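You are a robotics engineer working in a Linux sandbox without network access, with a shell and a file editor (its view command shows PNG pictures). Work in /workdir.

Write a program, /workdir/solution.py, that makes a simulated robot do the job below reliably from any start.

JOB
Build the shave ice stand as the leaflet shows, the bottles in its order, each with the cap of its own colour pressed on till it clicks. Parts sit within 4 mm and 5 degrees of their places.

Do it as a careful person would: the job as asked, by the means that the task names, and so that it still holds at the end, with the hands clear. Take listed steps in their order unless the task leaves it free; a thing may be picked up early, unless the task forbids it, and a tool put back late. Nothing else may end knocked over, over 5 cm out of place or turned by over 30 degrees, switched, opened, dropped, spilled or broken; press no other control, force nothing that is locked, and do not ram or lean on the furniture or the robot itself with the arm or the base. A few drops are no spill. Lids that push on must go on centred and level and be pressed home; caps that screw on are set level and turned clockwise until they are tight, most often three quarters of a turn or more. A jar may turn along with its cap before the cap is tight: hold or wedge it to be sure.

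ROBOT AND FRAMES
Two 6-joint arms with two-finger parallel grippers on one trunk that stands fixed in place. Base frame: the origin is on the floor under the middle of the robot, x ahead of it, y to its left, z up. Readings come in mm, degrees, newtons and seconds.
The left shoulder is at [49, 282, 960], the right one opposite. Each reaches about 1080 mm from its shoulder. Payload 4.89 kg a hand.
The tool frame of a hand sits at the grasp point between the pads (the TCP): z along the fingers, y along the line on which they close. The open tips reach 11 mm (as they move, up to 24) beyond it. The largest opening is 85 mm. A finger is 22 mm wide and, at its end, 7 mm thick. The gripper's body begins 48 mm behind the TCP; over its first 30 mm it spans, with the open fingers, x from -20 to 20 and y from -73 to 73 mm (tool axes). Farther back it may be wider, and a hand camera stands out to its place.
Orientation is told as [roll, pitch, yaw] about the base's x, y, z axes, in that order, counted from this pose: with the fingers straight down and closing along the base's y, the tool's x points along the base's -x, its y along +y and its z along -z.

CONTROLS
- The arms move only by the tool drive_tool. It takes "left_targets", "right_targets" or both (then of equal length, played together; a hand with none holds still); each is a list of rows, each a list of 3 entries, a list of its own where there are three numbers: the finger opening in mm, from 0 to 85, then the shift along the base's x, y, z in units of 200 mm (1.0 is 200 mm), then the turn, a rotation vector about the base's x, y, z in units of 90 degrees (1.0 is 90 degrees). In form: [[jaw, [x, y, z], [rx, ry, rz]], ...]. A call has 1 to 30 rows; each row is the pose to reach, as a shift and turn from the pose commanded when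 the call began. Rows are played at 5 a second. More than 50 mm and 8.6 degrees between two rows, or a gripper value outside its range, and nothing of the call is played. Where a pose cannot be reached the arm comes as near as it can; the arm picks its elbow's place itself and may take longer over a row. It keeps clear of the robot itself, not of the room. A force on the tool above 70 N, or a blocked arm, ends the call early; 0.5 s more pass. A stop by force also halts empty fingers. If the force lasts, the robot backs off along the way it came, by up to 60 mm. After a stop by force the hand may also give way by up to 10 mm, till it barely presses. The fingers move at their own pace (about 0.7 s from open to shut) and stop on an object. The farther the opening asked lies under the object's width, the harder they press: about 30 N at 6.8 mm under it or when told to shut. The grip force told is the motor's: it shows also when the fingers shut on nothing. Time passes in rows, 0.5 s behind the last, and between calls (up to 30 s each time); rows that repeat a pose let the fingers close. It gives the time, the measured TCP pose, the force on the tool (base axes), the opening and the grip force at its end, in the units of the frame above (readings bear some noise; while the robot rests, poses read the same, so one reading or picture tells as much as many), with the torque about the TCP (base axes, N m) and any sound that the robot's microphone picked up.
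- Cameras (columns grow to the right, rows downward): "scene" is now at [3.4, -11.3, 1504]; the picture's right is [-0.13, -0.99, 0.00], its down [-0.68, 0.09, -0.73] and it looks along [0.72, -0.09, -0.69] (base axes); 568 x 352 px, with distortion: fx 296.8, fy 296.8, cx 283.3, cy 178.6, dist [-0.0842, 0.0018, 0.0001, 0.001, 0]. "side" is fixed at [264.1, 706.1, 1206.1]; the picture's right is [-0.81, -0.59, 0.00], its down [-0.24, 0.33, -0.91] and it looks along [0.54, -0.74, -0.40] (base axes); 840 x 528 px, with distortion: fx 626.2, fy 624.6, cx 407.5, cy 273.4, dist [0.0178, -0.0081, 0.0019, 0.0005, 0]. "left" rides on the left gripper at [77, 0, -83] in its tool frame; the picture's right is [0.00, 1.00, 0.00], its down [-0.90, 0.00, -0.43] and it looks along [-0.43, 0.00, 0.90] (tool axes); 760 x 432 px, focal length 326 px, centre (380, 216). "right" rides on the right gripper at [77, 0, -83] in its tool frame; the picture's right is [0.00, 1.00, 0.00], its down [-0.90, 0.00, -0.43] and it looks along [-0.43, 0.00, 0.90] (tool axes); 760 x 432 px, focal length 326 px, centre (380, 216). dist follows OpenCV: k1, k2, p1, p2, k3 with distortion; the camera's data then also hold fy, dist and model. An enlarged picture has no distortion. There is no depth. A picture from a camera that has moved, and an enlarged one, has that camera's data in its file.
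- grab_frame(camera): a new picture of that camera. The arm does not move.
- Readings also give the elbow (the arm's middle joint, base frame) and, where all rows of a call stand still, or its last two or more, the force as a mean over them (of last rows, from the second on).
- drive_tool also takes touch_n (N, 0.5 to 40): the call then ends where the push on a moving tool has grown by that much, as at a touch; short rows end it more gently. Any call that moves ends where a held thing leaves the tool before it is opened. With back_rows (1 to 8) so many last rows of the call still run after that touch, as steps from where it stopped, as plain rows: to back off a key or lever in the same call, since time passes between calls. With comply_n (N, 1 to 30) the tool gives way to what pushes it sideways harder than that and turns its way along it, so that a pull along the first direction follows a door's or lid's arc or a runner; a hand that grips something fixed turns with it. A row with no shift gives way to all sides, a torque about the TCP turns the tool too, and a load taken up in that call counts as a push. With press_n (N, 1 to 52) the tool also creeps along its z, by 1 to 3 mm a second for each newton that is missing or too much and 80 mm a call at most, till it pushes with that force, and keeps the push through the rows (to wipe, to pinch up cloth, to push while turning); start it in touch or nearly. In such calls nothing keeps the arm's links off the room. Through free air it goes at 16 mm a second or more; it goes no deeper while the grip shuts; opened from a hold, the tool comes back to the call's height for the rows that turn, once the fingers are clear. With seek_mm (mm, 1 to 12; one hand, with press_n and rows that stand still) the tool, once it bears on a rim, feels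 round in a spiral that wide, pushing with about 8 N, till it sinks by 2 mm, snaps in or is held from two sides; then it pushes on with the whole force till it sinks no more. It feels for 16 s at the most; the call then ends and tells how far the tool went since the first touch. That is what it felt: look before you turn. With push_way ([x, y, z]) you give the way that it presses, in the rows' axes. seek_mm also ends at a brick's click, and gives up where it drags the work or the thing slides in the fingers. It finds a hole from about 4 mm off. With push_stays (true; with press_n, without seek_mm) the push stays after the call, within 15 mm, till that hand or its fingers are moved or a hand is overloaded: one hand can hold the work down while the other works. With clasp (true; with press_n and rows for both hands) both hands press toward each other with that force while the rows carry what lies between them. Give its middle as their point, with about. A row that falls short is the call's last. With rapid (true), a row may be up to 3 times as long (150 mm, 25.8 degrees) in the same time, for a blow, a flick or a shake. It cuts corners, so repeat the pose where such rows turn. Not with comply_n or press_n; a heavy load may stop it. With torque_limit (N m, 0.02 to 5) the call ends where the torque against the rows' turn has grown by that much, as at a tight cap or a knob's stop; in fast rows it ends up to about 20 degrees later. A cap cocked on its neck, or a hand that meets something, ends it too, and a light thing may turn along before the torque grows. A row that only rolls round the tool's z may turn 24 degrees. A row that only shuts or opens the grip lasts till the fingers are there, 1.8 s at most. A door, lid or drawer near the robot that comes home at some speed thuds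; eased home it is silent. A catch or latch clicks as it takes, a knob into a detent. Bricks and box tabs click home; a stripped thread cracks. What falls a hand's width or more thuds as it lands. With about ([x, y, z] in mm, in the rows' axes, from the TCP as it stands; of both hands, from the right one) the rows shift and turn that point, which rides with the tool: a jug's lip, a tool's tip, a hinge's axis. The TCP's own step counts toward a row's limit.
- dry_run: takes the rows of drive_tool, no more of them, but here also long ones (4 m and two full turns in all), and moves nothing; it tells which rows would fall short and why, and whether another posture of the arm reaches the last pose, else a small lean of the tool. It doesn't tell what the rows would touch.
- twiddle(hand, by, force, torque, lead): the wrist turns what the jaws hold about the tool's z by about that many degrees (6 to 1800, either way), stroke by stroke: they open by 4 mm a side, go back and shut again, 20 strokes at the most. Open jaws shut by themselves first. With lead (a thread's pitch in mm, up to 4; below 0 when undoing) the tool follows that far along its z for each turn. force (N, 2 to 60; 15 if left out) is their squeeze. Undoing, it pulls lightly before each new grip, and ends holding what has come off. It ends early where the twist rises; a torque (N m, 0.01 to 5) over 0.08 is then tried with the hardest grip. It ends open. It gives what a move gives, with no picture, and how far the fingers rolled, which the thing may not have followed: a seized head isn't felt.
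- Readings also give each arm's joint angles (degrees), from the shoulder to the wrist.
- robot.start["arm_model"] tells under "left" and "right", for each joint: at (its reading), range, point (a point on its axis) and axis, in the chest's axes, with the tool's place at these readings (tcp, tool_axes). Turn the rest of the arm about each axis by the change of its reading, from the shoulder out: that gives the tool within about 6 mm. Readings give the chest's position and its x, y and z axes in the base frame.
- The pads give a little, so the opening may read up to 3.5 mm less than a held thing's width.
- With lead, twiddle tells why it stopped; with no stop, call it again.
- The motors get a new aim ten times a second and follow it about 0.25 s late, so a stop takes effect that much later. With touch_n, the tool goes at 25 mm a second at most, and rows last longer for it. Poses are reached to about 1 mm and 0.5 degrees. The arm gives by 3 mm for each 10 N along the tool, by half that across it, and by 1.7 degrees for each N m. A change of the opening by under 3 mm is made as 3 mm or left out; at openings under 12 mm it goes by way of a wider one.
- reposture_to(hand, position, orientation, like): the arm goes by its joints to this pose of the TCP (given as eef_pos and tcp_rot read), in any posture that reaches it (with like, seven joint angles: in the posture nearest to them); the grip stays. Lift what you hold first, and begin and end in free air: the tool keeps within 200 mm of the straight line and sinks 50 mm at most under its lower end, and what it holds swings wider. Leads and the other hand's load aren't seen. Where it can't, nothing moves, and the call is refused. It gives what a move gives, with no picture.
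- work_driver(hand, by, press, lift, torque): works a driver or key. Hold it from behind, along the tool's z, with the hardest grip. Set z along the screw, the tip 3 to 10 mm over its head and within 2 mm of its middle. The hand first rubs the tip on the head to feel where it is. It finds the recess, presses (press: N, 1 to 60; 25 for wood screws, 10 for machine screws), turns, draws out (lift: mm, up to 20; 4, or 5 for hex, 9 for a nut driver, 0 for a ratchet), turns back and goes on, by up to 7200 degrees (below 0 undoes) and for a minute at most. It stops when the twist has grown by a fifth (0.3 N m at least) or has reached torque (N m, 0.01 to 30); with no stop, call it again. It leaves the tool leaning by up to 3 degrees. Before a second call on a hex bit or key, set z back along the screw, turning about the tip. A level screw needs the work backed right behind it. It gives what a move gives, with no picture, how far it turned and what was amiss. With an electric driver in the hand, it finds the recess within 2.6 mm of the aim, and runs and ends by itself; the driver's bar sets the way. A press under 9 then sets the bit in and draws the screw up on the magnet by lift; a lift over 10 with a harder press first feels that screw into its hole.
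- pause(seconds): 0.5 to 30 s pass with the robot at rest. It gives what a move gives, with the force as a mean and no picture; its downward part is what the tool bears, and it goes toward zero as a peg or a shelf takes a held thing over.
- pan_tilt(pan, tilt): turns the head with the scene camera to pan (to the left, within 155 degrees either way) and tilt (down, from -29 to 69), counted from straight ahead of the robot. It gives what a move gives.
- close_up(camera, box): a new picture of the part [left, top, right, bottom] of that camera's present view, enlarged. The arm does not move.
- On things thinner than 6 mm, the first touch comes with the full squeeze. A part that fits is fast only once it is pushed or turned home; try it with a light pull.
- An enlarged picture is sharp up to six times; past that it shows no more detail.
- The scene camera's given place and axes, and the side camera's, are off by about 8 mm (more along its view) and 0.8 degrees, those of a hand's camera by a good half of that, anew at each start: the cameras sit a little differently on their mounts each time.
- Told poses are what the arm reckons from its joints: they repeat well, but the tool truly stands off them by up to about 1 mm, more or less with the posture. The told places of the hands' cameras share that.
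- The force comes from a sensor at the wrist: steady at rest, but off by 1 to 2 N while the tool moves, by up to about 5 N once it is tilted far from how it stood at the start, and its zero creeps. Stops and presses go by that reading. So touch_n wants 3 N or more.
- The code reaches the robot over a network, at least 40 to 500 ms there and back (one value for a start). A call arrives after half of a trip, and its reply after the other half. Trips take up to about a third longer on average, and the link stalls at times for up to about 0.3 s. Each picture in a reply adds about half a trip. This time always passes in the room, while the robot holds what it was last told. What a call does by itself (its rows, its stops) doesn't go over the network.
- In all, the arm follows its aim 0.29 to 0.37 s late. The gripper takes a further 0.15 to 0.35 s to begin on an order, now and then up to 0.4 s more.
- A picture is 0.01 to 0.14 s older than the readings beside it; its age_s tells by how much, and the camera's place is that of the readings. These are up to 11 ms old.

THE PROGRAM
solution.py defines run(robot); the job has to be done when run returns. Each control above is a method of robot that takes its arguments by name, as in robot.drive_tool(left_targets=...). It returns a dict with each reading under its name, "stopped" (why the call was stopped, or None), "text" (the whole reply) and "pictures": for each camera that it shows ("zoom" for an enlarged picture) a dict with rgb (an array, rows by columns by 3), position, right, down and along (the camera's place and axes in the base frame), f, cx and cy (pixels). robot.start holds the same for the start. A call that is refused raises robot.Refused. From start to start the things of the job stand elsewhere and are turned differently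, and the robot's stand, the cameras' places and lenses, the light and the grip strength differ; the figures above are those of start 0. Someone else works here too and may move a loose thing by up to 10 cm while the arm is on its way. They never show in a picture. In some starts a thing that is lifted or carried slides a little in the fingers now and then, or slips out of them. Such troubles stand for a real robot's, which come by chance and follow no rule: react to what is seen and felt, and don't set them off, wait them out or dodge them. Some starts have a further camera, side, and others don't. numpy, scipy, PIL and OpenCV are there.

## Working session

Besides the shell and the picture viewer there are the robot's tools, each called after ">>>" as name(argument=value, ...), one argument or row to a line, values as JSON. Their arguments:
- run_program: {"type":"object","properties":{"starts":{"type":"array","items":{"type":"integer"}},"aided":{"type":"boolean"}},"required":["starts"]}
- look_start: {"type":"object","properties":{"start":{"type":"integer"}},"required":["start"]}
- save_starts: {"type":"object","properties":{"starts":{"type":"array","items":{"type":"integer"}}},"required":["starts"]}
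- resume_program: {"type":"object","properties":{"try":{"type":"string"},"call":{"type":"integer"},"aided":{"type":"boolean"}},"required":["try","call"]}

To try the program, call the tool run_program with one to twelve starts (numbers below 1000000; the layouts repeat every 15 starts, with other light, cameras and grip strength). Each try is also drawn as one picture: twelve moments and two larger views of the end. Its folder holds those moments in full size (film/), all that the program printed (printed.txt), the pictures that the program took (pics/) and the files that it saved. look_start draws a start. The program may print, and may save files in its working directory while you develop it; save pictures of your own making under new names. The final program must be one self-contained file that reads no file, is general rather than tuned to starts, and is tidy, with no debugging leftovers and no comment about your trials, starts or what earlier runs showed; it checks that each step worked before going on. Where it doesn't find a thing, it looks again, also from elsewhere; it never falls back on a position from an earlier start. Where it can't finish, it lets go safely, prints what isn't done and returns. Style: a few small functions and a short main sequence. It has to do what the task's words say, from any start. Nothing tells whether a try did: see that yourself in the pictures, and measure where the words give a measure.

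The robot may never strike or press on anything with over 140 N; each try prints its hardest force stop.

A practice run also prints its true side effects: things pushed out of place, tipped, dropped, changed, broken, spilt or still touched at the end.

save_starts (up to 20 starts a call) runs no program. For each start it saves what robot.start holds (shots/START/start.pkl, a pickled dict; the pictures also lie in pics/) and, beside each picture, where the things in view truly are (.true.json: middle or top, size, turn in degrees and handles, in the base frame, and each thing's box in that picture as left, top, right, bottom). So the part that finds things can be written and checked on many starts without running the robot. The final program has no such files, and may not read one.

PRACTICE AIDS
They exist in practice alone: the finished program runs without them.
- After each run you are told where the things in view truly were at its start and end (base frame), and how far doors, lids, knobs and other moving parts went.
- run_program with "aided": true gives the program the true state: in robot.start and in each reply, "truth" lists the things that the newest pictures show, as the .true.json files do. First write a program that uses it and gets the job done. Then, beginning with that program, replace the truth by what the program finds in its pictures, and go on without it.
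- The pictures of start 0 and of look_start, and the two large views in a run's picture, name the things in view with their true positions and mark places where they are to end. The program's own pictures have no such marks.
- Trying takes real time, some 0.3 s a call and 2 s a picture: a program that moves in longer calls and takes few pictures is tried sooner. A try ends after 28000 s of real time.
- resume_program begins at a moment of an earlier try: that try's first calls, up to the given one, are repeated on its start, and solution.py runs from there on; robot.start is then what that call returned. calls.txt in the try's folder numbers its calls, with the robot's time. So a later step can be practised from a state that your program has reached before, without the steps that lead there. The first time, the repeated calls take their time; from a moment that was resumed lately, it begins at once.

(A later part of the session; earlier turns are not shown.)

```bash
cd /workdir && cat src/a_geometry.py src/b_parts.py src/c_arm.py
```

```text
"""Builds the shave ice stand: end blocks, rails, bottles, caps, cups and sign, in the leaflet's order.

Each part has a small 3D model. Pictures give its pose (colour first, then its edges), a planner
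picks an arm and a grip that suit both the place where it lies and its seat, and every move is
checked by eye or by touch. Lengths are in mm, angles in degrees, poses are 4 x 4 matrices.
"""
import itertools
import re
from contextlib import suppress
from dataclasses import dataclass, field
from functools import lru_cache

import cv2
import numpy as np
from numpy.lib.stride_tricks import sliding_window_view
from numpy.linalg import inv, norm
from scipy.linalg import block_diag
from scipy.ndimage import gaussian_filter, map_coordinates, maximum_filter
from scipy.optimize import linear_sum_assignment
from scipy.sparse.csgraph import dijkstra
from scipy.spatial.transform import Rotation

X, Y, Z = np.eye(3)
TABLE = 740.0
SIDE = {"left": 1, "right": -1}


class Setback(Exception):
    """A step did not work; the part is looked for and tried again."""


# ---------------------------------------------------------------- poses

def shift(offset):
    offset = np.asarray(offset, float)
    poses = np.tile(np.eye(4), offset.shape[:-1] + (1, 1))
    poses[..., :3, 3] = offset
    return poses


def turn(axis, angle=1.0):
    vector = np.multiply.outer(angle, np.asarray(axis, float))
    poses = shift(np.zeros_like(vector))
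    poses[..., :3, :3] = Rotation.from_rotvec(vector, degrees=True).as_matrix()
    return poses


def frame(x, y, z, origin):
    return np.vstack([np.column_stack([x, y, z, origin]), [0, 0, 0, 1]])


def twist(six):
    return shift(six[:3]) @ turn(six[3:])


def moved(pose, points):
    return points @ np.swapaxes(pose[..., :3, :3], -1, -2) + (pose[:3, 3] if pose.ndim == 2 else pose[..., None, :3, 3])


def unit(vector):
    return vector / np.maximum(norm(vector, axis=-1, keepdims=True), 1e-9)


def difference(start, end):
    """The shift and the rotation vector, in base axes, that lead from one pose to another."""
    rotation = Rotation.from_matrix(end[:3, :3] @ start[:3, :3].T)
    return end[:3, 3] - start[:3, 3], rotation.as_rotvec(degrees=True)


def stepped(pose, offset, rotation):
    return shift(pose[:3, 3] + offset) @ turn(rotation) @ shift(-pose[:3, 3]) @ pose


def angle_between(a, b):
    return np.degrees(np.arccos(np.clip(np.sum(unit(a) * unit(b), axis=-1), -1, 1)))


# ---------------------------------------------------------------- solids

def oval(rx, ry, at=(0, 0), power=1.0, count=32):
    a = np.arange(count) * 2 * np.pi / count
    return np.c_[rx * np.cos(a), ry * np.sign(np.sin(a)) * np.abs(np.sin(a)) ** power] + at


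def oblong(width, depth, at=(0, 0)):
    return np.array([[-width, -depth], [width, -depth], [width, depth], [-width, depth]]) / 2 + at


def level(ring, z):
    return np.c_[ring, np.full(len(ring), z)]


def sides(ring):
    return np.stack([ring, np.roll(ring, -1, axis=0)], axis=1)


class Outline:
    """Signed distance to a flat figure with holes, from a table."""
    STEP = 0.25

    def __init__(self, rings):
        corners = np.vstack(rings)
        self.low, self.high = corners.min(0) - 5, corners.max(0) + 5
        inside = np.zeros(((self.high - self.low) / self.STEP + 2).astype(int)[::-1], np.uint8)
        cv2.fillPoly(inside, [np.int32((ring - self.low) / self.STEP * 16) for ring in rings], 1, shift=4)
        outer, inner = (cv2.distanceTransform(mask, cv2.DIST_L2, 5) for mask in (1 - inside, inside))
        self.table = (outer - inner + inside) * self.STEP

    def distance(self, points):
        near = np.clip(points, self.low, self.high)
        cell = ((near - self.low) / self.STEP + 0.5).astype(int)
        return self.table[cell[..., 1], cell[..., 0]] + norm(points - near, axis=-1)


class Prism:
    """A flat figure (outer ring first, then holes) drawn out along the last of the given axes."""

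    def __init__(self, rings, low, high, axes=(0, 1, 2)):
        self.rings = [np.array(ring, float) for ring in rings]
        self.low, self.high, self.axes = low, high, list(axes)
        self.outline = Outline(self.rings)
        self.hulls = [np.vstack([level(self.rings[0], low), level(self.rings[0], high)])[:, np.argsort(axes)]]

    def distance(self, points):
        points = points[..., self.axes]
        across = self.outline.distance(points[..., :2])
        along = np.maximum(self.low - points[..., 2], points[..., 2] - self.high)
        return np.hypot(np.maximum(across, 0), np.maximum(along, 0)) + np.minimum(np.maximum(across, along), 0)

    def edges(self, eye):
        found = []
        for ring in self.rings:
            bottom, top = level(ring, self.low), level(ring, self.high)
            found += [sides(bottom), sides(top)] + [np.stack([bottom, top], axis=1)] * (len(ring) < 8)
        return np.vstack(found)[..., np.argsort(self.axes)]


class Lathe:
    """A round solid about an upright axis; its profile is a list of (radius, height)."""

    def __init__(self, profile, at=(0, 0)):
        self.profile, self.at = np.array(profile, float), np.array(at, float)
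        self.outline = Outline([np.vstack([self.profile, self.profile[::-1] * [-1, 1]])])
        self.walls = [(a, b) for a, b in zip(self.profile, self.profile[1:]) if b[1] > a[1]]
        self.hulls = [np.vstack([level(oval(r, r, at, count=16), z) for r, z in wall]) for wall in self.walls]

    def distance(self, points):
        return self.outline.distance(np.stack([norm(points[..., :2] - self.at, axis=-1), points[..., 2]], -1))

    def edges(self, eye):
        """The circles of the profile and the lines where the walls turn away from the eye."""
        found = [sides(level(oval(r, r, self.at, count=48), z)) for r, z in self.profile if r > 0]
        dx, dy = eye[:2] - self.at
        for (r0, z0), (r1, z1) in self.walls:
            cosine = (r0 + (r1 - r0) * (eye[2] - z0) / (z1 - z0)) / np.hypot(dx, dy)
            for sign in (-1, 1) if abs(cosine) < 1 else ():
                a = np.arctan2(dy, dx) + sign * np.arccos(cosine)
                found.append([[[*(self.at + r * np.array([np.cos(a), np.sin(a)])), z] for r, z in ((r0, z0), (r1, z1))]])
        return np.vstack(found)


class Shape:
    """Solids that make up one body."""

    def __init__(self, solids):
        self.solids = solids
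        self.corners = np.vstack([hull for solid in solids for hull in solid.hulls])
        self.low, self.high = self.corners.min(0), self.corners.max(0)
        self.middle, self.radius = (self.low + self.high) / 2, norm(self.high - self.low) / 2

    def distance(self, points):
        return np.min([solid.distance(points) for solid in self.solids], axis=0)

    def surface(self, spacing):
        grid = np.stack(np.meshgrid(*[np.arange(a - 0.3 * spacing, b + spacing, spacing)
                                      for a, b in zip(self.low, self.high)]), -1).reshape(-1, 3)
        grid = grid[abs(self.distance(grid)) < spacing / 2]
        for _ in range(3):
            slope = [self.distance(grid + axis / 2) - self.distance(grid - axis / 2) for axis in (X, Y, Z)]
            grid = grid - unit(np.transpose(slope)) * self.distance(grid)[:, None]
        return np.random.default_rng(0).permutation(grid[abs(self.distance(grid)) < 0.4])

    def edges(self, eye, spacing):
        return spread(np.vstack([solid.edges(eye) for solid in self.solids]), spacing)

    def hides(self, points, eye):
        """Which of the points this body hides from the eye; all in the body's own frame."""
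        rays = unit(eye - points) + 1e-9
        walls = np.sort([(self.low - points) / rays, (self.high - points) / rays], axis=0)
        along, end = np.maximum(walls[0].max(1), 1.0), np.minimum(walls[1].min(1), norm(eye - points, axis=1))
        hidden, live = np.zeros(len(points), bool), np.flatnonzero(along < end)
        while len(live):
            gap = self.distance(points[live] + rays[live] * along[live, None])
            hidden[live] = gap < -0.3
            along[live] += np.maximum(gap, 0.7 + along[live] / 40)
            live = live[~hidden[live] & (along[live] < end[live])]
        return hidden


def spread(edges, spacing):
    """Evenly spaced points on a set of edges, with the edges' directions there."""
    lengths = norm(edges[:, 1] - edges[:, 0], axis=1)
    ends = np.cumsum(lengths)
    stops = np.arange(spacing / 2, ends[-1], spacing)
    index = np.searchsorted(ends, stops)
    ways = unit(edges[index, 1] - edges[index, 0])
    return edges[index, 1] - ways * (ends[index] - stops)[:, None], ways


# ---------------------------------------------------------------- the parts
# A part's origin is the middle of its underside; x runs to the right and y to the back of the stand.

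PLATE_TOP, LOW_STEP, HIGH_STEP, RAIL_THICKNESS, NECK_TOP, CAP_DEPTH = 16.5, 19.7, 44.7, 10.0, 110.3, 11.3
SOCKET_X, SOCKET_Y, PEG_Y, SIGN_Y, BOTTLE_PITCH, CUP_PITCH = 160.0, -15.0, 37.1, 74.2, 57.0, 90.0


class Kind(Shape):
    """A sort of part. Its first few solids bear its colour; it repeats so many times about its upright axis.

    It usually lies in one of its rests, and after a fall also in one of its falls.
    """

    def __init__(self, name, solids, painted=None, spins=1, rests=(np.eye(4),), falls=()):
        super().__init__(solids)
        self.name, self.spins, self.paint = name, spins, Shape(solids[:painted])
        self.rests, self.falls = ([self.resting(pose) for pose in poses] for poses in (rests, falls))
        self.skin = self.paint.surface(min(self.paint.radius / 10, 9))[:400]
        self.cloud = np.vstack([self.surface(max(self.radius / 14, 7)), self.corners[::2]])

    def resting(self, pose):
        return pose if pose[2, 2] > 0.99 else shift(-Z * moved(pose, self.corners)[:, 2].min()) @ pose

    def coloured(self, pose):
        """Points that show the colour. White tells from the grey table only on faces that look up."""
        return self.skin[self.distance(self.skin + 2 * pose[2, :3]) > 1.5] if self is BLOCK else self.skin[:200]


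def socket(outer, inner, at, top):
    return Prism([oblong(*outer, at), oblong(*inner, at)], PLATE_TOP, top)


def peg(y, z):
    return Lathe([(0, z), (4, z), (4, z + 12), (2.2, z + 14), (0, z + 14)], (0, y))


def rail(name, holes, pitch, radius):
    rings = [oval(radius, radius, ((k - holes // 2) * pitch, 0), count=48) for k in range(holes)]
    rings += [oval(4.5, 4.5, (x, 0)) for x in (-SOCKET_X, SOCKET_X)]
    return Kind(name, [Prism([oblong(348, 54)] + rings, 0, RAIL_THICKNESS)], spins=2)


BASE = Kind("base", [Prism([oblong(360, 189.5)], 3.6, 15.8), socket((69, 35.2), (61.4, 27.4), (0, SIGN_Y), 24.2)]
            + [socket((28.4, 146.5), (19.4, 137.4), (x, SOCKET_Y), 22.5) for x in (-SOCKET_X, SOCKET_X)])
BLOCK = Kind("end block", [Prism([[(-68, 0), (68, 0), (68, HIGH_STEP), (2, HIGH_STEP), (2, LOW_STEP), (-68, LOW_STEP)]],
                                 -9, 9, (1, 2, 0)), peg(PEG_Y, HIGH_STEP), peg(-PEG_Y, LOW_STEP)],
             painted=1, falls=turn(Y, [-90, 90]))
BOTTLE_RAIL = rail("five-hole rail", 5, BOTTLE_PITCH, 20.2)
CUP_RAIL = rail("three-hole rail", 3, CUP_PITCH, 21.7)
BOTTLE = Kind("bottle", [Lathe([(0, 0), (18.8, 0), (19, 80.8), (9.5, 97.6), (9.5, NECK_TOP), (7, NECK_TOP), (7, 80), (0, 80)])],
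              spins=24, falls=turn(X, [90]))
CAP = Kind("cap", [Lathe([(0, CAP_DEPTH), (9.9, CAP_DEPTH), (9.9, 0), (12.9, 0), (12.8, 16.9), (5.6, 16.9), (2.1, 40), (0, 40)])],
           spins=24, rests=turn(X, [114, 0, 97]))
CUP = Kind("cup", [Lathe([(0, 0), (14.9, 0), (22.8, 41), (28.8, 58.7), (27.9, 58.7), (20.5, 41), (13.6, 2), (0, 2)])],
           spins=24, falls=turn(X, [77, 180]))
SIGN = Kind("sign", [Prism([oblong(60, 25.6)], 0, 19.3), Prism([oblong(11.8, 7.3)], 19.3, 144),
                     Prism([oval(65, 21, (0, 165), 1.24, 48)], -3.7, 3.7, (0, 2, 1))],
            painted=2, spins=2, falls=turn(X, [93]))
LEAFLET_DOTS = np.array([[134.5 + 19.3 * k, -1, 51] for k in range(-2, 3)])
LEAFLET = Kind("leaflet", [Prism(rings, -0.5, 1, (0, 2, 1)) for rings in (
    [oblong(121.5, 64, (134.3, 44))], [oblong(117, 18.5, (134.3, 51))] + [oval(6.5, 6.5, dot[::2]) for dot in LEAFLET_DOTS],
    [oval(9.5, 9.5, (134.5 + 30.4 * k, 26.5)) for k in (-1, 0, 1)], [oblong(134, 262, (0, 138))], [oblong(401, 89, (0, 137.5))])]
    + [Prism([oblong(420, 300, (0, 150))], 0, 4, (0, 2, 1)), Prism([[(0, 0), (3, -5), (150, 80), (147, 85)]], -210, 210, (1, 2, 0))],
    painted=1, rests=turn(X, [-30]))
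FLAVOURS = ["red", "orange", "yellow", "green", "blue"]


@dataclass(eq=False)
class Part:
    """One thing on the table. Its seat is given in the frame of its host, the part that takes it."""
    kind: Shape
    colour: str = ""
    pose: np.ndarray = None
    host: "Part" = None
    seat: np.ndarray = None
    done: bool = False
    presses: int = 0
    distrust: np.ndarray = 0.0    # a cost for each hand and grip, from moves that failed

    def __str__(self):
        return f"{self.colour} {self.kind.name}"

    @property
    def middle(self):
        return moved(self.pose, self.kind.middle)

    @property
    def pivot(self):
        return shift(self.middle)

    @property
    def carriers(self):
        """The part itself and all that it sits in."""
        return [self] + (self.host.carriers if self.done else [])

    def at(self, pose):
        return Part(self.kind, self.colour, pose)

    def distance(self, points):
        return self.kind.distance(moved(inv(self.pose), points))

    def hides(self, points, eye):
        back = inv(self.pose)
        return self.kind.hides(moved(back, points), moved(back, eye))


# ---------------------------------------------------------------- the arms as models

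UPPER_ARM, FOREARM, WRIST_SIDE, WRIST_STEP, TOOL_LENGTH = 425.0, 392.0, 134.0, 100.0, 242.0
JOINT_LOW = np.array([-110, -80, 7, -40, 25, -172])
JOINT_HIGH = np.array([110, 108, 150, 250, 155, 172])
FINGERS_DOWN = np.diag([-1.0, 1.0, -1.0, 1.0])
CAMERA_ON_TOOL = frame(Y, [-0.9028, 0, -0.43], [-0.43, 0, 0.9028], [76.5, 0, -84])


def shoulder(hand):
    return np.array([60.0, 420.0 * SIDE[hand], 960.0])


def arm_plane(heading):
    ahead = np.cos(heading) * X + np.sin(heading) * Y
    return ahead, np.cross(Z, ahead)


def forward(hand, joints):
    """Tool poses for joint angles, and the corner points of the links from the shoulder to the wrist."""
    side, q = SIDE[hand], np.moveaxis(np.radians(joints), -1, 0)[..., None]
    ahead, across = arm_plane(-side * q[0])
    lean = lambda a: ahead * np.sin(a) + Z * np.cos(a)
    pitch, swing, roll = q[1] + q[2] - q[3], side * (q[4] - np.pi / 2), -side * q[5]
    step = lean(pitch + np.pi / 2)
    z = across * np.sin(swing) - lean(pitch) * np.cos(swing)
    x = -step * np.cos(roll) - np.cross(z, step) * np.sin(roll)
    elbow = shoulder(hand) + UPPER_ARM * lean(q[1])
    wrist = elbow + FOREARM * lean(q[1] + q[2])
    inward = -side * across
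    centre = wrist + WRIST_SIDE * inward + WRIST_STEP * step
    poses = shift(centre + TOOL_LENGTH * z)
    poses[..., :3, :3] = np.stack([x, np.cross(z, x), z], -1)
    links = [shoulder(hand) + 138 * inward, elbow + 138 * inward, elbow, wrist, wrist - 30 * inward,
             wrist + WRIST_SIDE * inward, centre - (WRIST_STEP + 35) * step, centre, centre - 30 * z, centre + 90 * z]
    return poses, np.stack(links, -2)


def inverse(hand, poses, slack=0):
    """Joint angles for tool poses, elbow up; NaN where the pose is out of the working range."""
    side, x, z = SIDE[hand], poses[..., :3, 0], poses[..., :3, 2]
    dot = lambda a, b: np.sum(a * b, axis=-1)
    centre = poses[..., :3, 3] - TOOL_LENGTH * z - shoulder(hand)
    with np.errstate(invalid="ignore"):
        heading = np.arctan2(centre[..., 1], centre[..., 0]) + np.arcsin(side * WRIST_SIDE / norm(centre[..., :2], axis=-1))
        ahead, across = arm_plane(heading[..., None])
        pitch = np.arctan2(-dot(z, ahead), -z[..., 2])
        out, up = dot(centre, ahead) - WRIST_STEP * np.cos(pitch), centre[..., 2] + WRIST_STEP * np.sin(pitch)
        bend = np.arccos((out ** 2 + up ** 2 - UPPER_ARM ** 2 - FOREARM ** 2) / (2 * UPPER_ARM * FOREARM))
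        lift = np.arctan2(out, up) - np.arctan2(FOREARM * np.sin(bend), UPPER_ARM + FOREARM * np.cos(bend))
        back = Z * np.sin(pitch[..., None]) - ahead * np.cos(pitch[..., None])
        roll = np.arctan2(dot(x, np.cross(z, back)), dot(x, back))
        joints = np.degrees(np.stack([-side * heading, lift, bend, lift + bend - pitch,
                                      np.pi / 2 + side * np.arcsin(dot(z, across)), -side * roll], -1))
    return np.where(((joints >= JOINT_LOW - slack) & (joints <= JOINT_HIGH + slack)).all(-1, keepdims=True), joints, np.nan)


def fingertips(jaw):
    """How far the finger ends reach beyond the TCP at this opening."""
    return 0.95 * np.sqrt(57.15 ** 2 - (jaw / 2 - 5) ** 2) - 30


def chain(start, end, radius, count):
    return np.c_[np.linspace(start, end, count), np.full(count, radius)]


@lru_cache(maxsize=None)
def hand_balls(jaw):
    """Balls (x, y, z, radius) in the tool frame that fill the gripper and its camera."""
    pad, tip = jaw / 2, fingertips(jaw)
    swing = 0.6 - np.arcsin((pad - 5) / 57.15)
    knuckle = (30.6 + 31.7 * np.cos(swing), -83 + 31.7 * np.sin(swing))
    quarter = np.vstack([
        chain((10.5, pad + 0.5, tip - 0.5), (10.5, pad + 6.5, tip - 0.5), 0.5, 2),
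        chain((7.5, pad + 3.5, tip - 3.5), (7.5, pad + 3.5, tip - 35), 3.5, 7),
        chain((2.5, pad + 3.5, tip - 3.5), (2.5, pad + 3.5, tip - 10), 3.5, 2),
        chain((5, pad + 9.5, tip - 9), (5, pad + 9.5, tip - 34), 4.5, 5),
        chain((7, pad + 8, tip - 45), (7, pad + 25, tip - 51), 8.5, 3),
        chain((12.5, pad + 8, tip - 45), (12.5, 13, -77), 8, 6),
        chain((10, pad + 25, tip - 51), (10, *knuckle), 9.5, 4),
        chain((10, 24, -106), (26, 12, -106), 15, 2)])
    body = [chain((0, -12, -68), (0, 12, -68), 20, 3), chain((0, -26, -88), (0, 26, -88), 22, 3),
            chain((0, 0, -130), (0, 0, -150), 42, 2), chain((82, 0, -95), (82, 0, -95), 25, 1),
            chain((45, 0, -122), (65, 0, -110), 12, 2), chain((-44, 0, -92), (-44, 0, -114), 22, 2)]
    return np.vstack([quarter * [sx, sy, 1, 1] for sx in (-1, 1) for sy in (-1, 1)] + body)


LINKS = [(0, 1, 64, 7), (1, 2, 70, 3), (2, 3, 52, 12), (4, 5, 50, 5), (6, 7, 50, 4), (8, 9, 49, 4)]


def robot_balls(hand, joints, jaw, load=np.zeros((0, 4))):
    """Centres (poses x balls x 3) and radii of the balls that fill an arm, its hand and its load."""
    poses, links = forward(hand, joints)
    carried = np.vstack([hand_balls(round(jaw)), load])
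    centres = [np.linspace(links[..., a, :], links[..., b, :], count, axis=-2) for a, b, _, count in LINKS]
    radii = [np.full(count, radius) for _, _, radius, count in LINKS]
    return np.concatenate(centres + [moved(poses, carried[:, :3])], -2), np.concatenate(radii + [carried[:, 3]])


@lru_cache(maxsize=None)
def finger_shape(jaw):
    """The fingers and their links as the hand's camera sees them, in the tool frame."""
    pad, tip = jaw / 2, fingertips(jaw) + 1
    finger = np.array([(pad, tip), (pad + 8, tip), (pad + 15, tip - 6), (pad + 15, tip - 40), (pad, tip - 40)])
    link = np.array([(pad, tip - 36), (pad + 16, tip - 34), (pad + 36, tip - 44), (pad + 36, -70), (2, -70)])
    return Shape([Prism([ring * (side, 1)], -half, half, (1, 2, 0)) for ring, half in ((finger, 12), (link, 21)) for side in (-1, 1)])
```

```bash
cd /workdir && cat src/d_vision.py src/y_dev.py build.sh mkresume.py
```

```text
# ---------------------------------------------------------------- pictures

COLOURS = {  # hue, half the range of hues, least and most saturation
    "red": (0, 11, 0.4, 1.1), "orange": (26, 11, 0.58, 1.1), "yellow": (49, 10, 0.54, 1.1), "green": (108, 28, 0.28, 1.1),
    "blue": (219, 14, 0.33, 1.1), "teal": (187, 15, 0.22, 1.1), "pink": (337, 14, 0.2, 0.7), "brown": (18, 10, 0.2, 0.7),
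    "tan": (37, 9, 0.22, 0.62), "white": (0, 360, -1, 0.26), "printed": (0, 360, 0.28, 1.1)}
CONTRASTS = np.float32([[0.33, 0.6, 0.3], [0.33, -0.6, 0.3], [0.33, 0, -0.6]])
WORK_AREA = np.array([[520, -800], [1220, 620]])
SURE = 0.55


def doubt(shifts, turns, pose=np.eye(4)):
    """The stiffness with which a pose is held that may be off by so much along and about the given axes."""
    axes = block_diag(pose[:3, :3], pose[:3, :3])
    return axes @ np.diag(np.r_[shifts, turns] ** -2.0) @ axes.T


ON_A_SURFACE = doubt((20, 20, 0.02), (0.01, 0.01, 20))
ANYHOW = doubt((10, 10, 10), (12, 12, 12))
ON_A_MOUNT = doubt((5, 5, 7), (0.6, 0.6, 0.6))


def ramp(value, width):
    return np.clip(value / width + 0.5, 0, 1)


def in_work_area(points):
    return ((points[..., :2] > WORK_AREA[0]) & (points[..., :2] < WORK_AREA[1])).all(-1)


@dataclass(eq=False)
class Camera:
    """What is learnt about a hand's camera: how it truly sits on its mount, and its white balance."""
    pose: np.ndarray = field(default_factory=lambda: np.eye(4))
    gains: np.ndarray = None
    pivot = property(lambda self: self.pose)
    carriers = property(lambda self: [self])


class Picture:
    def __init__(self, data, camera, tool, jaw):
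        self.told = frame(data["right"], data["down"], data["along"], data["position"])
        self.camera, self.fingers = camera, Part(finger_shape(round(jaw)), pose=tool)
        self.rgb, self.f = np.uint8(data["rgb"]), data["f"]
        self.centre, self.size = np.array([data["cx"], data["cy"]]) - 0.5, np.array(self.rgb.shape[1::-1])
        if camera.gains is None:
            camera.gains = self.balance()
        self.blurred, self.tints = {}, {}
        self.number = data.get("number")  #DEV

    @property
    def pose(self):
        return self.told @ self.camera.pose

    @property
    def eye(self):
        return self.pose[:3, 3]

    def balance(self):
        """Colour gains that make the table neutral."""
        pixels = np.argwhere(np.ones(self.size // 8)) * 8
        colours = np.float32(self.rgb[pixels[:, 1], pixels[:, 0]])[in_work_area(self.spot(pixels, TABLE))]
        grey = np.median(unit(colours[colours.max(1) > 50]), axis=0)
        return grey.mean() / grey

    def project(self, points):
        local = moved(inv(self.pose), points)
        return local[..., :2] / np.maximum(local[..., 2:], 1) * self.f + self.centre

    def spot(self, pixels, height):
        """The points at this height that the pixels show."""
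        rays = level((pixels - self.centre) / self.f, 1) @ self.pose[:3, :3].T
        return self.eye + rays * (height - self.eye[2]) / np.minimum(rays[:, 2:], -1e-6)

    def grain(self, point):
        """Millimetres to a pixel at this point."""
        return np.maximum((point - self.eye) @ self.pose[:3, 2], 1) / self.f

    def across(self, points, ways):
        """Unit normals, in the picture, of edges through the points."""
        return unit(self.project(points + ways) - self.project(points))[..., ::-1] * [1, -1]

    def shows(self, points, scenery):
        pixels = self.project(points)
        seen = ((pixels > 2) & (pixels < self.size - 3)).all(1)
        for part in [self.fingers] + scenery:
            if seen.any():
                seen[seen] = ~part.hides(points[seen], self.eye)
        return seen

    def sample(self, image, points):
        """The values of a map at the points; 0 outside the picture."""
        pixels = np.int32(self.project(points).clip(-1, self.size) + 1.5)
        return np.pad(image, 1)[pixels[:, 1], pixels[:, 0]]

    def tint(self, colour):
        """How well each pixel fits a colour, from 0 to 1."""
        if colour not in self.tints:
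            hue, hues, least, most = COLOURS[colour]
            h, s, v = cv2.split(cv2.cvtColor(cv2.GaussianBlur(self.rgb * self.camera.gains, (0, 0), 0.8), cv2.COLOR_RGB2HSV))
            fits = ramp(hues - abs((h - hue + 180) % 360 - 180), 6) * ramp(s - least, 0.12) * ramp(most - s, 0.12)
            if colour == "white":
                around = cv2.resize(cv2.medianBlur(np.uint8(v[::8, ::8].clip(0, 255)), 17), self.size)
                fits *= ramp(v / (around + 1.0) - 1.22, 0.16)
            self.tints[colour] = np.uint8(255 * fits * ramp(v - 22, 12))
        return self.tints[colour] / np.float32(255)

    def contrast(self, blur):
        """Brightness and two colour differences, in 64ths of a grey level."""
        if blur not in self.blurred:
            self.blurred[blur] = np.int16(cv2.GaussianBlur(self.rgb @ (64 * CONTRASTS), (0, 0), 0.7 * blur))
        return self.blurred[blur]

    def crossings(self, pixels, normals, step):
        """Where edges cross the normals through the pixels: offsets in pixels, and strengths."""
        offsets, beside = np.arange(-12, 13) * step, np.arange(-2, 3) * step
        grid = (pixels[:, None, None] + normals[:, None, None] * offsets[:, None, None]
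                + (normals[:, ::-1] * [1, -1])[:, None, None] * beside[:, None])
        profile = cv2.remap(self.contrast(step), np.float32(grid).reshape(len(pixels), -1, 2), None, cv2.INTER_LINEAR,
                            borderMode=cv2.BORDER_REPLICATE).reshape(len(pixels), 25, 5, 3).mean(2) / 64
        slope = norm(profile[:, 2:] - profile[:, :-2], axis=2)
        before, here, after = slope[:, :-2], slope[:, 1:-1], slope[:, 2:]
        peak = (here > before) & (here >= after)
        where = offsets[2:-2] + peak * step * (before - after) / np.where(peak, 2 * (before - 2 * here + after), 1)
        return where, peak * here ** 2 / (here ** 2 + 36) * np.sqrt(here / 30)

    def outline(self, part, scenery):
        """Points on the edges of a part that this picture should show, with their normals."""
        spacing = max(3 * self.grain(part.middle), part.kind.radius / 60)
        points, ways = part.kind.edges(moved(inv(part.pose), self.eye), min(spacing, part.kind.radius / 4))
        points, ways = moved(part.pose, points), ways @ part.pose[:3, :3].T
        seen = self.shows(points, [part] + [other for other in scenery if other is not part])
        return points[seen], self.across(points[seen], ways[seen])


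# ---------------------------------------------------------------- fitting models to pictures

def edge_terms(picture, points, normals, reach):
    """For model edge points: the way in which a move shows, and the picture's edges near them (mm)."""
    pixels, grain = picture.project(points), picture.grain(points)
    step = int(np.clip(np.ceil(reach / np.median(grain) / 10), 1, 4))
    where, strength = picture.crossings(pixels, normals, step)
    ways = np.c_[normals, -np.sum(normals * (pixels - picture.centre), 1) / picture.f] @ picture.pose[:3, :3].T
    return ways, where * grain[:, None], strength, np.maximum(reach / 2.5, 0.8 * grain)


def levers(points, ways, pivot):
    """How far the points go along their ways for each mm and degree of a twist about the pivot."""
    return np.c_[ways @ pivot[:3, :3], np.radians(np.cross(points - pivot[:3, 3], ways)) @ pivot[:3, :3]]


def fit(doubts, pictures, scenery, reaches):
    """Moves parts, and cameras on their mounts, till the models' edges lie on those in the pictures.

    The doubts tell by how much each may be off; the reaches how far to look for an edge, round after round.
    """
    slots = {thing: slice(6 * k, 6 * k + 6) for k, thing in enumerate(doubts)}
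    stiffness, total = block_diag(*doubts.values()), np.zeros(6 * len(doubts))
    for reach in reaches:
        terms = []
        for part, picture in itertools.product([thing for thing in doubts if isinstance(thing, Part)], pictures):
            points, normals = picture.outline(part, scenery)
            if len(points) > 5:
                ways, *found = edge_terms(picture, points, normals, reach)
                slopes = np.zeros((len(points), len(total)))
                for carrier in set(part.carriers) & set(slots):
                    slopes[:, slots[carrier]] = levers(points, ways, carrier.pivot)
                if picture.camera in slots:
                    slopes[:, slots[picture.camera]] = -levers(points, ways, picture.pose)
                terms.append([slopes, *found])
        if not terms:
            return
        slopes, offsets, strengths, widths = (np.concatenate(column) for column in zip(*terms))
        change = np.zeros(len(total))
        for narrowing in np.linspace(1, 0.6, 12):
            pull = strengths * np.exp(-0.5 * ((offsets - (slopes @ change)[:, None]) / (narrowing * widths[:, None])) ** 2)
            weights = 0.2 / (pull.sum(1) + 0.15) / (narrowing * widths) ** 2
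            change = np.linalg.solve((slopes.T * weights * pull.sum(1)) @ slopes + stiffness,
                                     slopes.T @ (weights * np.sum(pull * offsets, 1)) - stiffness @ total)
        total += change
        moves = {thing: thing.pivot @ twist(change[slot]) @ inv(thing.pivot) for thing, slot in slots.items()}
        for thing in slots:
            for carrier in thing.carriers:
                thing.pose = moves.get(carrier, np.eye(4)) @ thing.pose


def tints_at(points, colour, pictures, scenery):
    """How well the points have the colour, wherever a picture shows them."""
    return np.concatenate([picture.sample(picture.tint(colour), points[picture.shows(points, scenery)]) for picture in pictures])


def skin_tints(part, pictures, scenery):
    skin = moved(part.pose, part.kind.coloured(part.pose)[:120])
    return tints_at(skin, part.colour, pictures, [part] + [other for other in scenery if other is not part])


def colour_share(part, pictures, scenery):
    tints = skin_tints(part, pictures, scenery)
    return (tints.sum() + 5) / (len(tints) + 10)


def edge_share(parts, pictures, scenery):
    """The share of the parts' edges that the pictures bear out."""
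    marks = []
    for part, picture in itertools.product(parts, pictures):
        points, normals = picture.outline(part, scenery)
        if len(points) > 5:
            _, offsets, strengths, widths = edge_terms(picture, points, normals, 1.5)
            marks += list(np.max(np.minimum(3 * strengths, 1) * (abs(offsets) < 1.5 * widths[:, None]), axis=1))
    return np.sum(marks) / (len(marks) + 5)


def belief(part, pictures, scenery):
    """From 0 to 1: how well the pictures bear out that the part is where it is thought to be."""
    return edge_share([part], pictures, scenery) * min(colour_share(part, pictures, scenery) / 0.55, 1)


# ---------------------------------------------------------------- searching pictures for a part

def evenly(points, count):
    return points[np.linspace(0, len(points) - 1, count).astype(int)]


@lru_cache(maxsize=40)
def stencils(kind, rest, elevation):
    """A kind turned all round on one of its rests, as an eye over the x axis sees it: poses, edges, skin."""
    pose = np.reshape(rest, (4, 4))
    repeats = kind.spins if abs(pose[2, 2]) > 0.99 else 1
    middle = moved(pose, kind.skin.mean(0))
    poses = turn(Z, np.arange(0, 360 / repeats, 360 if repeats > 2 else 5)) @ shift(-middle) @ pose
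    eye, found = moved(turn(Y, -elevation), 420 * X), []
    for pose in poses:
        local = moved(inv(pose), eye)
        (points, ways), skin = kind.edges(local, kind.paint.radius / 12), kind.coloured(pose)
        seen = (norm(points - kind.paint.middle, axis=1) < 1.2 * kind.paint.radius) & ~kind.hides(points, local)
        skin = skin[~kind.hides(skin, local)]
        if len(skin) > 15 and seen.any():
            found.append((pose, moved(pose, evenly(points[seen], 90)), evenly(ways[seen], 90) @ pose[:3, :3].T,
                          moved(pose, evenly(skin, 40))))
    return [np.array(column) for column in zip(*found)]


def evidence(picture, tint, pixel, scale, half):
    """A scaled cut-out about a pixel: eight maps of edges by direction, and one of the colour."""
    warp = np.c_[scale * np.eye(2), pixel - scale * half]
    cut = lambda image, border: cv2.warpAffine(image, warp, (2 * half + 1,) * 2, flags=cv2.WARP_INVERSE_MAP | cv2.INTER_LINEAR,
                                               borderMode=border)
    down, right = np.gradient(cut(picture.contrast(int(np.clip(scale + 0.5, 1, 4))), cv2.BORDER_REPLICATE) / 64, axis=(0, 1))
    power = np.array([np.sum((right * np.cos(a) + down * np.sin(a)) ** 2, -1) for a in np.arange(8) * np.pi / 8])
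    edges = (power / (power.max(0) + 1e-6)) ** 4 * power / (power + 70)
    return np.float32([*edges, cut(tint, cv2.BORDER_CONSTANT)])


def best_match(kind, rest, picture, tint, seed):
    """The score and pose of the stencil that fits best about a seed point."""
    ray, scale, half, play = picture.eye - seed, max(kind.paint.radius / picture.grain(seed) / 28, 0.7), 70, 16
    poses, points, ways, skin = stencils(kind, tuple(rest.flat), round(90 - angle_between(ray, Z), -1))
    place, pixel = shift(seed) @ turn(Z, np.degrees(np.arctan2(ray[1], ray[0]))), picture.project(seed)
    normals = picture.across(moved(place, points), ways @ place[:3, :3].T)
    layers = np.c_[np.int32(np.round(np.arctan2(normals[..., 1], normals[..., 0]) * 8 / np.pi)) % 8, np.full(skin.shape[:2], 8)]
    cells = (picture.project(moved(place, np.concatenate([points, skin], 1))) - pixel) / scale + half - play
    cells = np.int32(np.clip(cells + 0.5, 0, 2 * (half - play)))
    windows = sliding_window_view(evidence(picture, tint, pixel, scale, half), (2 * play + 1,) * 2, (1, 2))
    samples = windows[layers, cells[..., 1], cells[..., 0]]
    scores = samples[:, :90].mean(1) * np.sqrt(samples[:, 90:].mean(1))
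    k, row, column = np.unravel_index(scores.argmax(), scores.shape)
    spot = picture.spot(pixel + scale * (np.array([[column, row]]) - play), seed[2])[0]
    return scores.max(), shift(spot - seed) @ place @ poses[k]


def uncovered(picture, things):
    """1 for the pixels that none of the things can cover, else 0."""
    mask = np.ones(picture.size[::-1], np.float32)
    for thing in things:
        for hull in (hull for solid in thing.kind.solids for hull in solid.hulls):
            pixels = picture.project(moved(thing.pose, hull)).clip(-5000, 5000)
            cv2.fillConvexPoly(mask, cv2.convexHull(np.int32(pixels + 0.5)), 0)
    return cv2.erode(mask, np.ones((3, 3)))


def unexplained(part, picture, scenery):
    """The map of a part's colour, without what known things account for."""
    dull = part.colour in ("white", "brown")
    confusing = [other for other in scenery
                 if other.colour == part.colour or LEAFLET in (part.kind, other.kind) or dull and other.kind is not BASE]
    return picture.tint(part.colour) * uncovered(picture, confusing)


def blobs(tint):
    mask = cv2.morphologyEx(np.uint8(tint > 0.5), cv2.MORPH_OPEN, np.ones((3, 3)))
    _, _, stats, middles = cv2.connectedComponentsWithStats(cv2.morphologyEx(mask, cv2.MORPH_CLOSE, np.ones((5, 5))))
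    return middles[1:], stats[1:, cv2.CC_STAT_AREA]


def ranked(part, matches, pictures, scenery):
    """The poses of the best stencil matches, in the order in which all the pictures favour them."""
    matches = sorted(matches, key=lambda match: -match[0])[:25]
    return [pose for _, pose in sorted(matches, key=lambda match: -match[0] * colour_share(part.at(match[1]), pictures, scenery))]


def guesses_on_table(part, pictures, scenery, rests):
    matches = []
    for picture in pictures:
        tint = unexplained(part, picture, scenery)
        middles, areas = blobs(tint)
        for rest in rests:
            seeds = picture.spot(middles, TABLE + moved(rest, part.kind.skin.mean(0))[2])
            sizes = np.sqrt(areas) * picture.grain(seeds) / part.kind.paint.radius
            likely = np.flatnonzero(in_work_area(seeds) & (sizes > 0.15) & (sizes < 3))
            matches += [best_match(part.kind, rest, picture, tint, seeds[k]) for k in likely[np.argsort(-sizes[likely])][:10]]
    return ranked(part, matches, pictures, scenery)


def printed_points(leaflet, pictures, tints):
    """The points of the leaflet at which most pictures show a colour."""
    sheet = moved(leaflet.pose, np.mgrid[-210:210:2, -1:0, 0:300:2].reshape(3, -1).T)
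    shades = np.ma.array([picture.sample(tint, sheet) for picture, tint in zip(pictures, tints)],
                         mask=[~picture.shows(sheet, []) for picture in pictures])
    return sheet[np.ma.median(shades, axis=0).filled(0) > 0.2]


def sights(part, pictures, scenery):
    """For each picture a map: above 0 where the part's colour shows, below 0 where the part plainly is not."""
    leaflets, others = ([other for other in scenery if (other.kind is LEAFLET) == choice] for choice in (True, False))
    tints = [unexplained(part, picture, others) for picture in pictures]
    inked = [printed_points(leaflet, pictures, tints) for leaflet in leaflets]
    maps = []
    for picture, tint in zip(pictures, tints):
        bare = uncovered(picture, [picture.fingers] + [other for other in others if other.kind is not BASE])
        bare *= 1 - cv2.dilate(tint, np.ones((7, 7)))
        spots = picture.spot(np.indices(picture.size).reshape(2, -1).T, TABLE)
        tint *= np.maximum(in_work_area(spots).reshape(picture.size).T, 1 - uncovered(picture, leaflets))
        for pixel in (pixel for points in inked for pixel in picture.project(points[picture.shows(points, [])])):
            cv2.circle(tint, np.int32(pixel + 0.5), 3, 0, -1)
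        maps.append(cv2.GaussianBlur(tint - 0.4 * bare, (0, 0), 1.2))
    return maps


def crossing_sights(pictures, tints, low, high, cell):
    """A grid of points, and how many sights of the colour meet at each."""
    grid = np.moveaxis(np.mgrid[tuple(slice(a, b, cell) for a, b in zip(low, high))], 0, -1)
    total, most = np.zeros((2, *grid.shape[:3]), np.float32)
    for picture, tint in zip(pictures, tints):
        votes = np.array([picture.sample(tint, layer) for layer in grid.reshape(len(grid), -1, 3)]).reshape(total.shape)
        total, most = total + votes, np.maximum(most, votes)
    return grid, total - most


def swarm(kind, grid, votes, scenery):
    """Random poses that climb to where the part's colour is seen and nothing else is. Best first."""
    random, cell, skin = np.random.default_rng(0), grid[1, 0, 0, 0] - grid[0, 0, 0, 0], kind.skin[:70]
    solid = np.float32([np.clip(-gaps(layer[..., None, :], 0, scenery, 1.0) - 1, 0, 6) for layer in grid])
    weights = np.float64(votes.clip(0) * (solid == 0)).ravel() ** 3 + 1e-12
    poses = shift(random.choice(grid.reshape(-1, 3), 4000, p=weights / weights.sum()))
    poses = poses @ turn(Rotation.random(4000, random).as_rotvec(degrees=True)) @ shift(-random.choice(skin, 4000))
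    read = lambda volume, points: map_coordinates(volume, np.moveaxis((points - grid[0, 0, 0]) / cell, -1, 0), order=1, mode="nearest").mean(-1)
    for reach in (2, 1.3, 0.8, 0.5):
        blurred = gaussian_filter(maximum_filter(votes.clip(-1, 1.5), 3 if reach > 1 else 1), reach * 0.5)
        merit = lambda poses: read(blurred, moved(poses, skin)) - read(solid, moved(poses, kind.cloud[:70])) / 3
        scores = merit(poses)
        for _ in range(int(16 / reach)):
            pivots = shift(random.choice(skin, len(poses)))
            steps = random.normal(size=(len(poses), 6)) * random.random((len(poses), 1)) * reach
            tries = poses @ pivots @ shift(steps[:, :3] * cell) @ turn(steps[:, 3:] * 10) @ inv(pivots)
            gains = merit(tries) - scores
            poses[gains > 0], scores = tries[gains > 0], scores + np.maximum(gains, 0)
        poses = poses[np.argsort(-scores)[:len(poses) // 2]]
    return list(poses)


def guesses_anywhere(part, pictures, scenery):
    """Poses at any height and slant, about the two places where most sights of the part's colour meet."""
    tints, radius, found = sights(part, pictures, scenery), part.kind.radius, []
    grid, votes = crossing_sights(pictures, tints, [*WORK_AREA[0], TABLE + 4], [*WORK_AREA[1], TABLE + 170], 7)
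    votes = gaussian_filter(votes.clip(0) ** 2, 1)
    for _ in range(2):
        peak = grid[np.unravel_index(votes.argmax(), votes.shape)]
        if votes.max() > 0.05:
            box = [(peak + way * 2 * radius).clip([0, -1000, TABLE - 10], [1500, 1000, TABLE + 220]) for way in (-1, 1)]
            found.append(swarm(part.kind, *crossing_sights(pictures, tints, *box, np.clip(radius / 20, 2, 6)), scenery))
        votes[norm(grid - peak, axis=-1) < 2 * radius] = 0
    return found


def alike(kind, a, b, within):
    """Whether two poses put a body in nearly the same space."""
    return abs(kind.distance(moved(inv(a) @ b, kind.cloud[:60]))).max() < within


def mirror_images(kind, pose):
    """Poses that are easily mistaken for this one: the base or a block turned end for end."""
    pivots = [shift(moved(pose, kind.middle + y * Y)) for y in {BASE: [0], BLOCK: [0, 35]}.get(kind, [])]
    return [pivot @ turn(Z, 180) @ inv(pivot) @ pose for pivot in pivots]


def best_fit(part, guesses, pictures, scenery, freedom, tries=5):
    """The belief in the best pose that comes of the guesses, and that pose."""
    best, tried = (0.0, None), []
    for guess in guesses:
        if len(tried) >= (0.4 * tries if best[0] > SURE else tries):
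            break
        if any(alike(part.kind, guess, other, part.kind.radius / 10) for other in tried):
            continue
        tried.append(guess)
        for probe in map(part.at, [guess] + mirror_images(part.kind, guess)):
            fit({probe: freedom}, pictures, scenery, np.geomspace(3 + part.kind.radius / 16, 1.5, 4))
            probe.pose = shift(Z * max(TABLE - moved(probe.pose, part.kind.corners)[:, 2].min(), 0)) @ probe.pose
            cloud = moved(probe.pose, part.kind.cloud)
            if all(other.distance(cloud).min() > -4.5 for other in scenery):
                best = max(best, (belief(probe, pictures, scenery), probe.pose), key=lambda match: match[0])
    return best


def find(part, pictures, scenery, thorough=False):
    """Searches for a part as it usually rests and, if thorough, also fallen over or off the table top."""
    on_table = lambda rests: best_fit(part, guesses_on_table(part, pictures, scenery, rests), pictures, scenery, ON_A_SURFACE)
    found = [on_table(part.kind.rests)]
    if thorough and found[0][0] < 0.75 and part.kind.falls:
        found.append(on_table(part.kind.falls))
    if thorough and max(sure for sure, _ in found) < 0.7 and part.kind not in (BASE, LEAFLET):
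        for guesses in guesses_anywhere(part, pictures, scenery):
            sure, pose = best_fit(part, guesses, pictures, scenery, ANYHOW, tries=20)
            found.append((sure - 0.05, pose))
    return max(found, key=lambda match: match[0])


import pickle, time, os
LOG = open("notes.txt", "w", buffering=1)
COUNT = [0]
T0 = time.time()
RESUME = None
SPOIL = {}
EDIT = None
np.set_printoptions(precision=1, suppress=True, linewidth=200)


def note(*words):
    print(*words, file=LOG)


def trace(arm, options):
    COUNT[0] += 1
    r = arm.reading
    tail = [l for l in r["text"].split("\n") if not l.startswith(("left", "right", "chest", "head", "clock", "stopped in row"))]
    stop = (r["stopped"] or "").replace("the force on the tool changed by as much as was asked", "TOUCH").split("; the commanded")[0]
    note(f"   {COUNT[0]} t={r['clock']:.0f}/{time.time() - T0:.0f} {arm.hand[0]} {arm.pose[:3, 3]} F{np.array(arm.read('contact_force'))} w{arm.read('width')}/{arm.jaw:.0f} g{arm.read('grasp_force'):.0f}", list(options.values()) or "", stop, " | ".join(tail))


def keep(data, arm):
    COUNT[0] += 1
    data["number"] = COUNT[0]
    LAST[id(data["rgb"])] = COUNT[0]
    pickle.dump(dict(pic={k: v for k, v in data.items() if k != "rgb"}, hand=arm.hand, tool=arm.pose, width=arm.read("width"), mount=arm.camera.pose, gains=arm.camera.gains,
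                     truth=arm.truth, held=arm.held and (arm.held.kind.name, arm.held.colour, arm.held.pose)), open(f"look{COUNT[0]:03d}.pkl", "wb"))


LAST = {}


def show(picture, parts):
    pickle.dump(([(p.kind.name, p.colour, p.pose, p.done) for p in parts], picture.camera.pose, picture.camera.gains), open(f"world{picture.number:03d}.pkl", "wb"))
    note("   pic", picture.number)


def snapshot(job):
    index = lambda thing: None if thing is None else job.things.index(thing)
    pickle.dump(dict(things=[(t.pose, index(t.host), t.seat, t.done) for t in job.things], ground=job.ground, shaken=job.shaken, count=COUNT[0],
                     arms={h: (a.jaw, a.camera.pose, a.camera.gains) for h, a in job.arms.items()}), open(f"state{COUNT[0]:03d}.pkl", "wb"))


def resume(job):
    if not RESUME:
        return False
    state = pickle.loads(bytes.fromhex(RESUME))
    for t, (t.pose, host, t.seat, t.done) in zip(job.things, state["things"]):
        t.host = None if host is None else job.things[host]
    job.ground, job.shaken, COUNT[0] = state["ground"], state["shaken"], state["count"]
    for h, a in job.arms.items():
        a.jaw, a.camera.pose, a.camera.gains = state["arms"][h]
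    if EDIT:
        EDIT(job)
    return True


def spoil(tool, part):
    offsets = SPOIL.get(part.kind.name)
    if offsets:
        note("spoiled by", offsets[0])
        return shift([*offsets.pop(0), 0]) @ tool
    return tool


CHAOS = 0
DICE = np.random.default_rng()
Arm.truth = None
plain_play = Arm.play


def chaotic_play(self, poses, **options):
    if self.held and not options and len(poses) > 9 and DICE.random() < CHAOS:
        k = DICE.integers(2, len(poses) - 2)
        plain_play(self, poses[:k])
        note("CHAOS drop", self.held, (self.pose @ self.held.pose)[:3, 3].round())
        self.held, jaw, self.jaw = None, self.jaw, min(self.jaw + 20, 85)
        plain_play(self, poses[k:k + 2])
        raise Setback("chaos")
    return plain_play(self, poses, **options)


Arm.play = chaotic_play
#!/bin/bash
cd /workdir
if [ "$1" = final ]; then cat src/[a-x]_*.py | grep -v '#DEV' > solution.py; else cat src/[a-y]_*.py > solution.py; fi
python -m py_compile solution.py && wc -l solution.py
"""mkresume.py run n [extra python] : dev build that resumes from the state saved at call n"""
import sys,subprocess
run,n=sys.argv[1],int(sys.argv[2])
subprocess.run(['./build.sh'])
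src=open('solution.py').read()
src=src.replace('RESUME = None',f'RESUME = "{open(f"runs/{run}/state{n:03d}.pkl","rb").read().hex()}"')
src+='\n'+'\n'.join(sys.argv[3:])+'\n'
open('solution.py','w').write(src)
```

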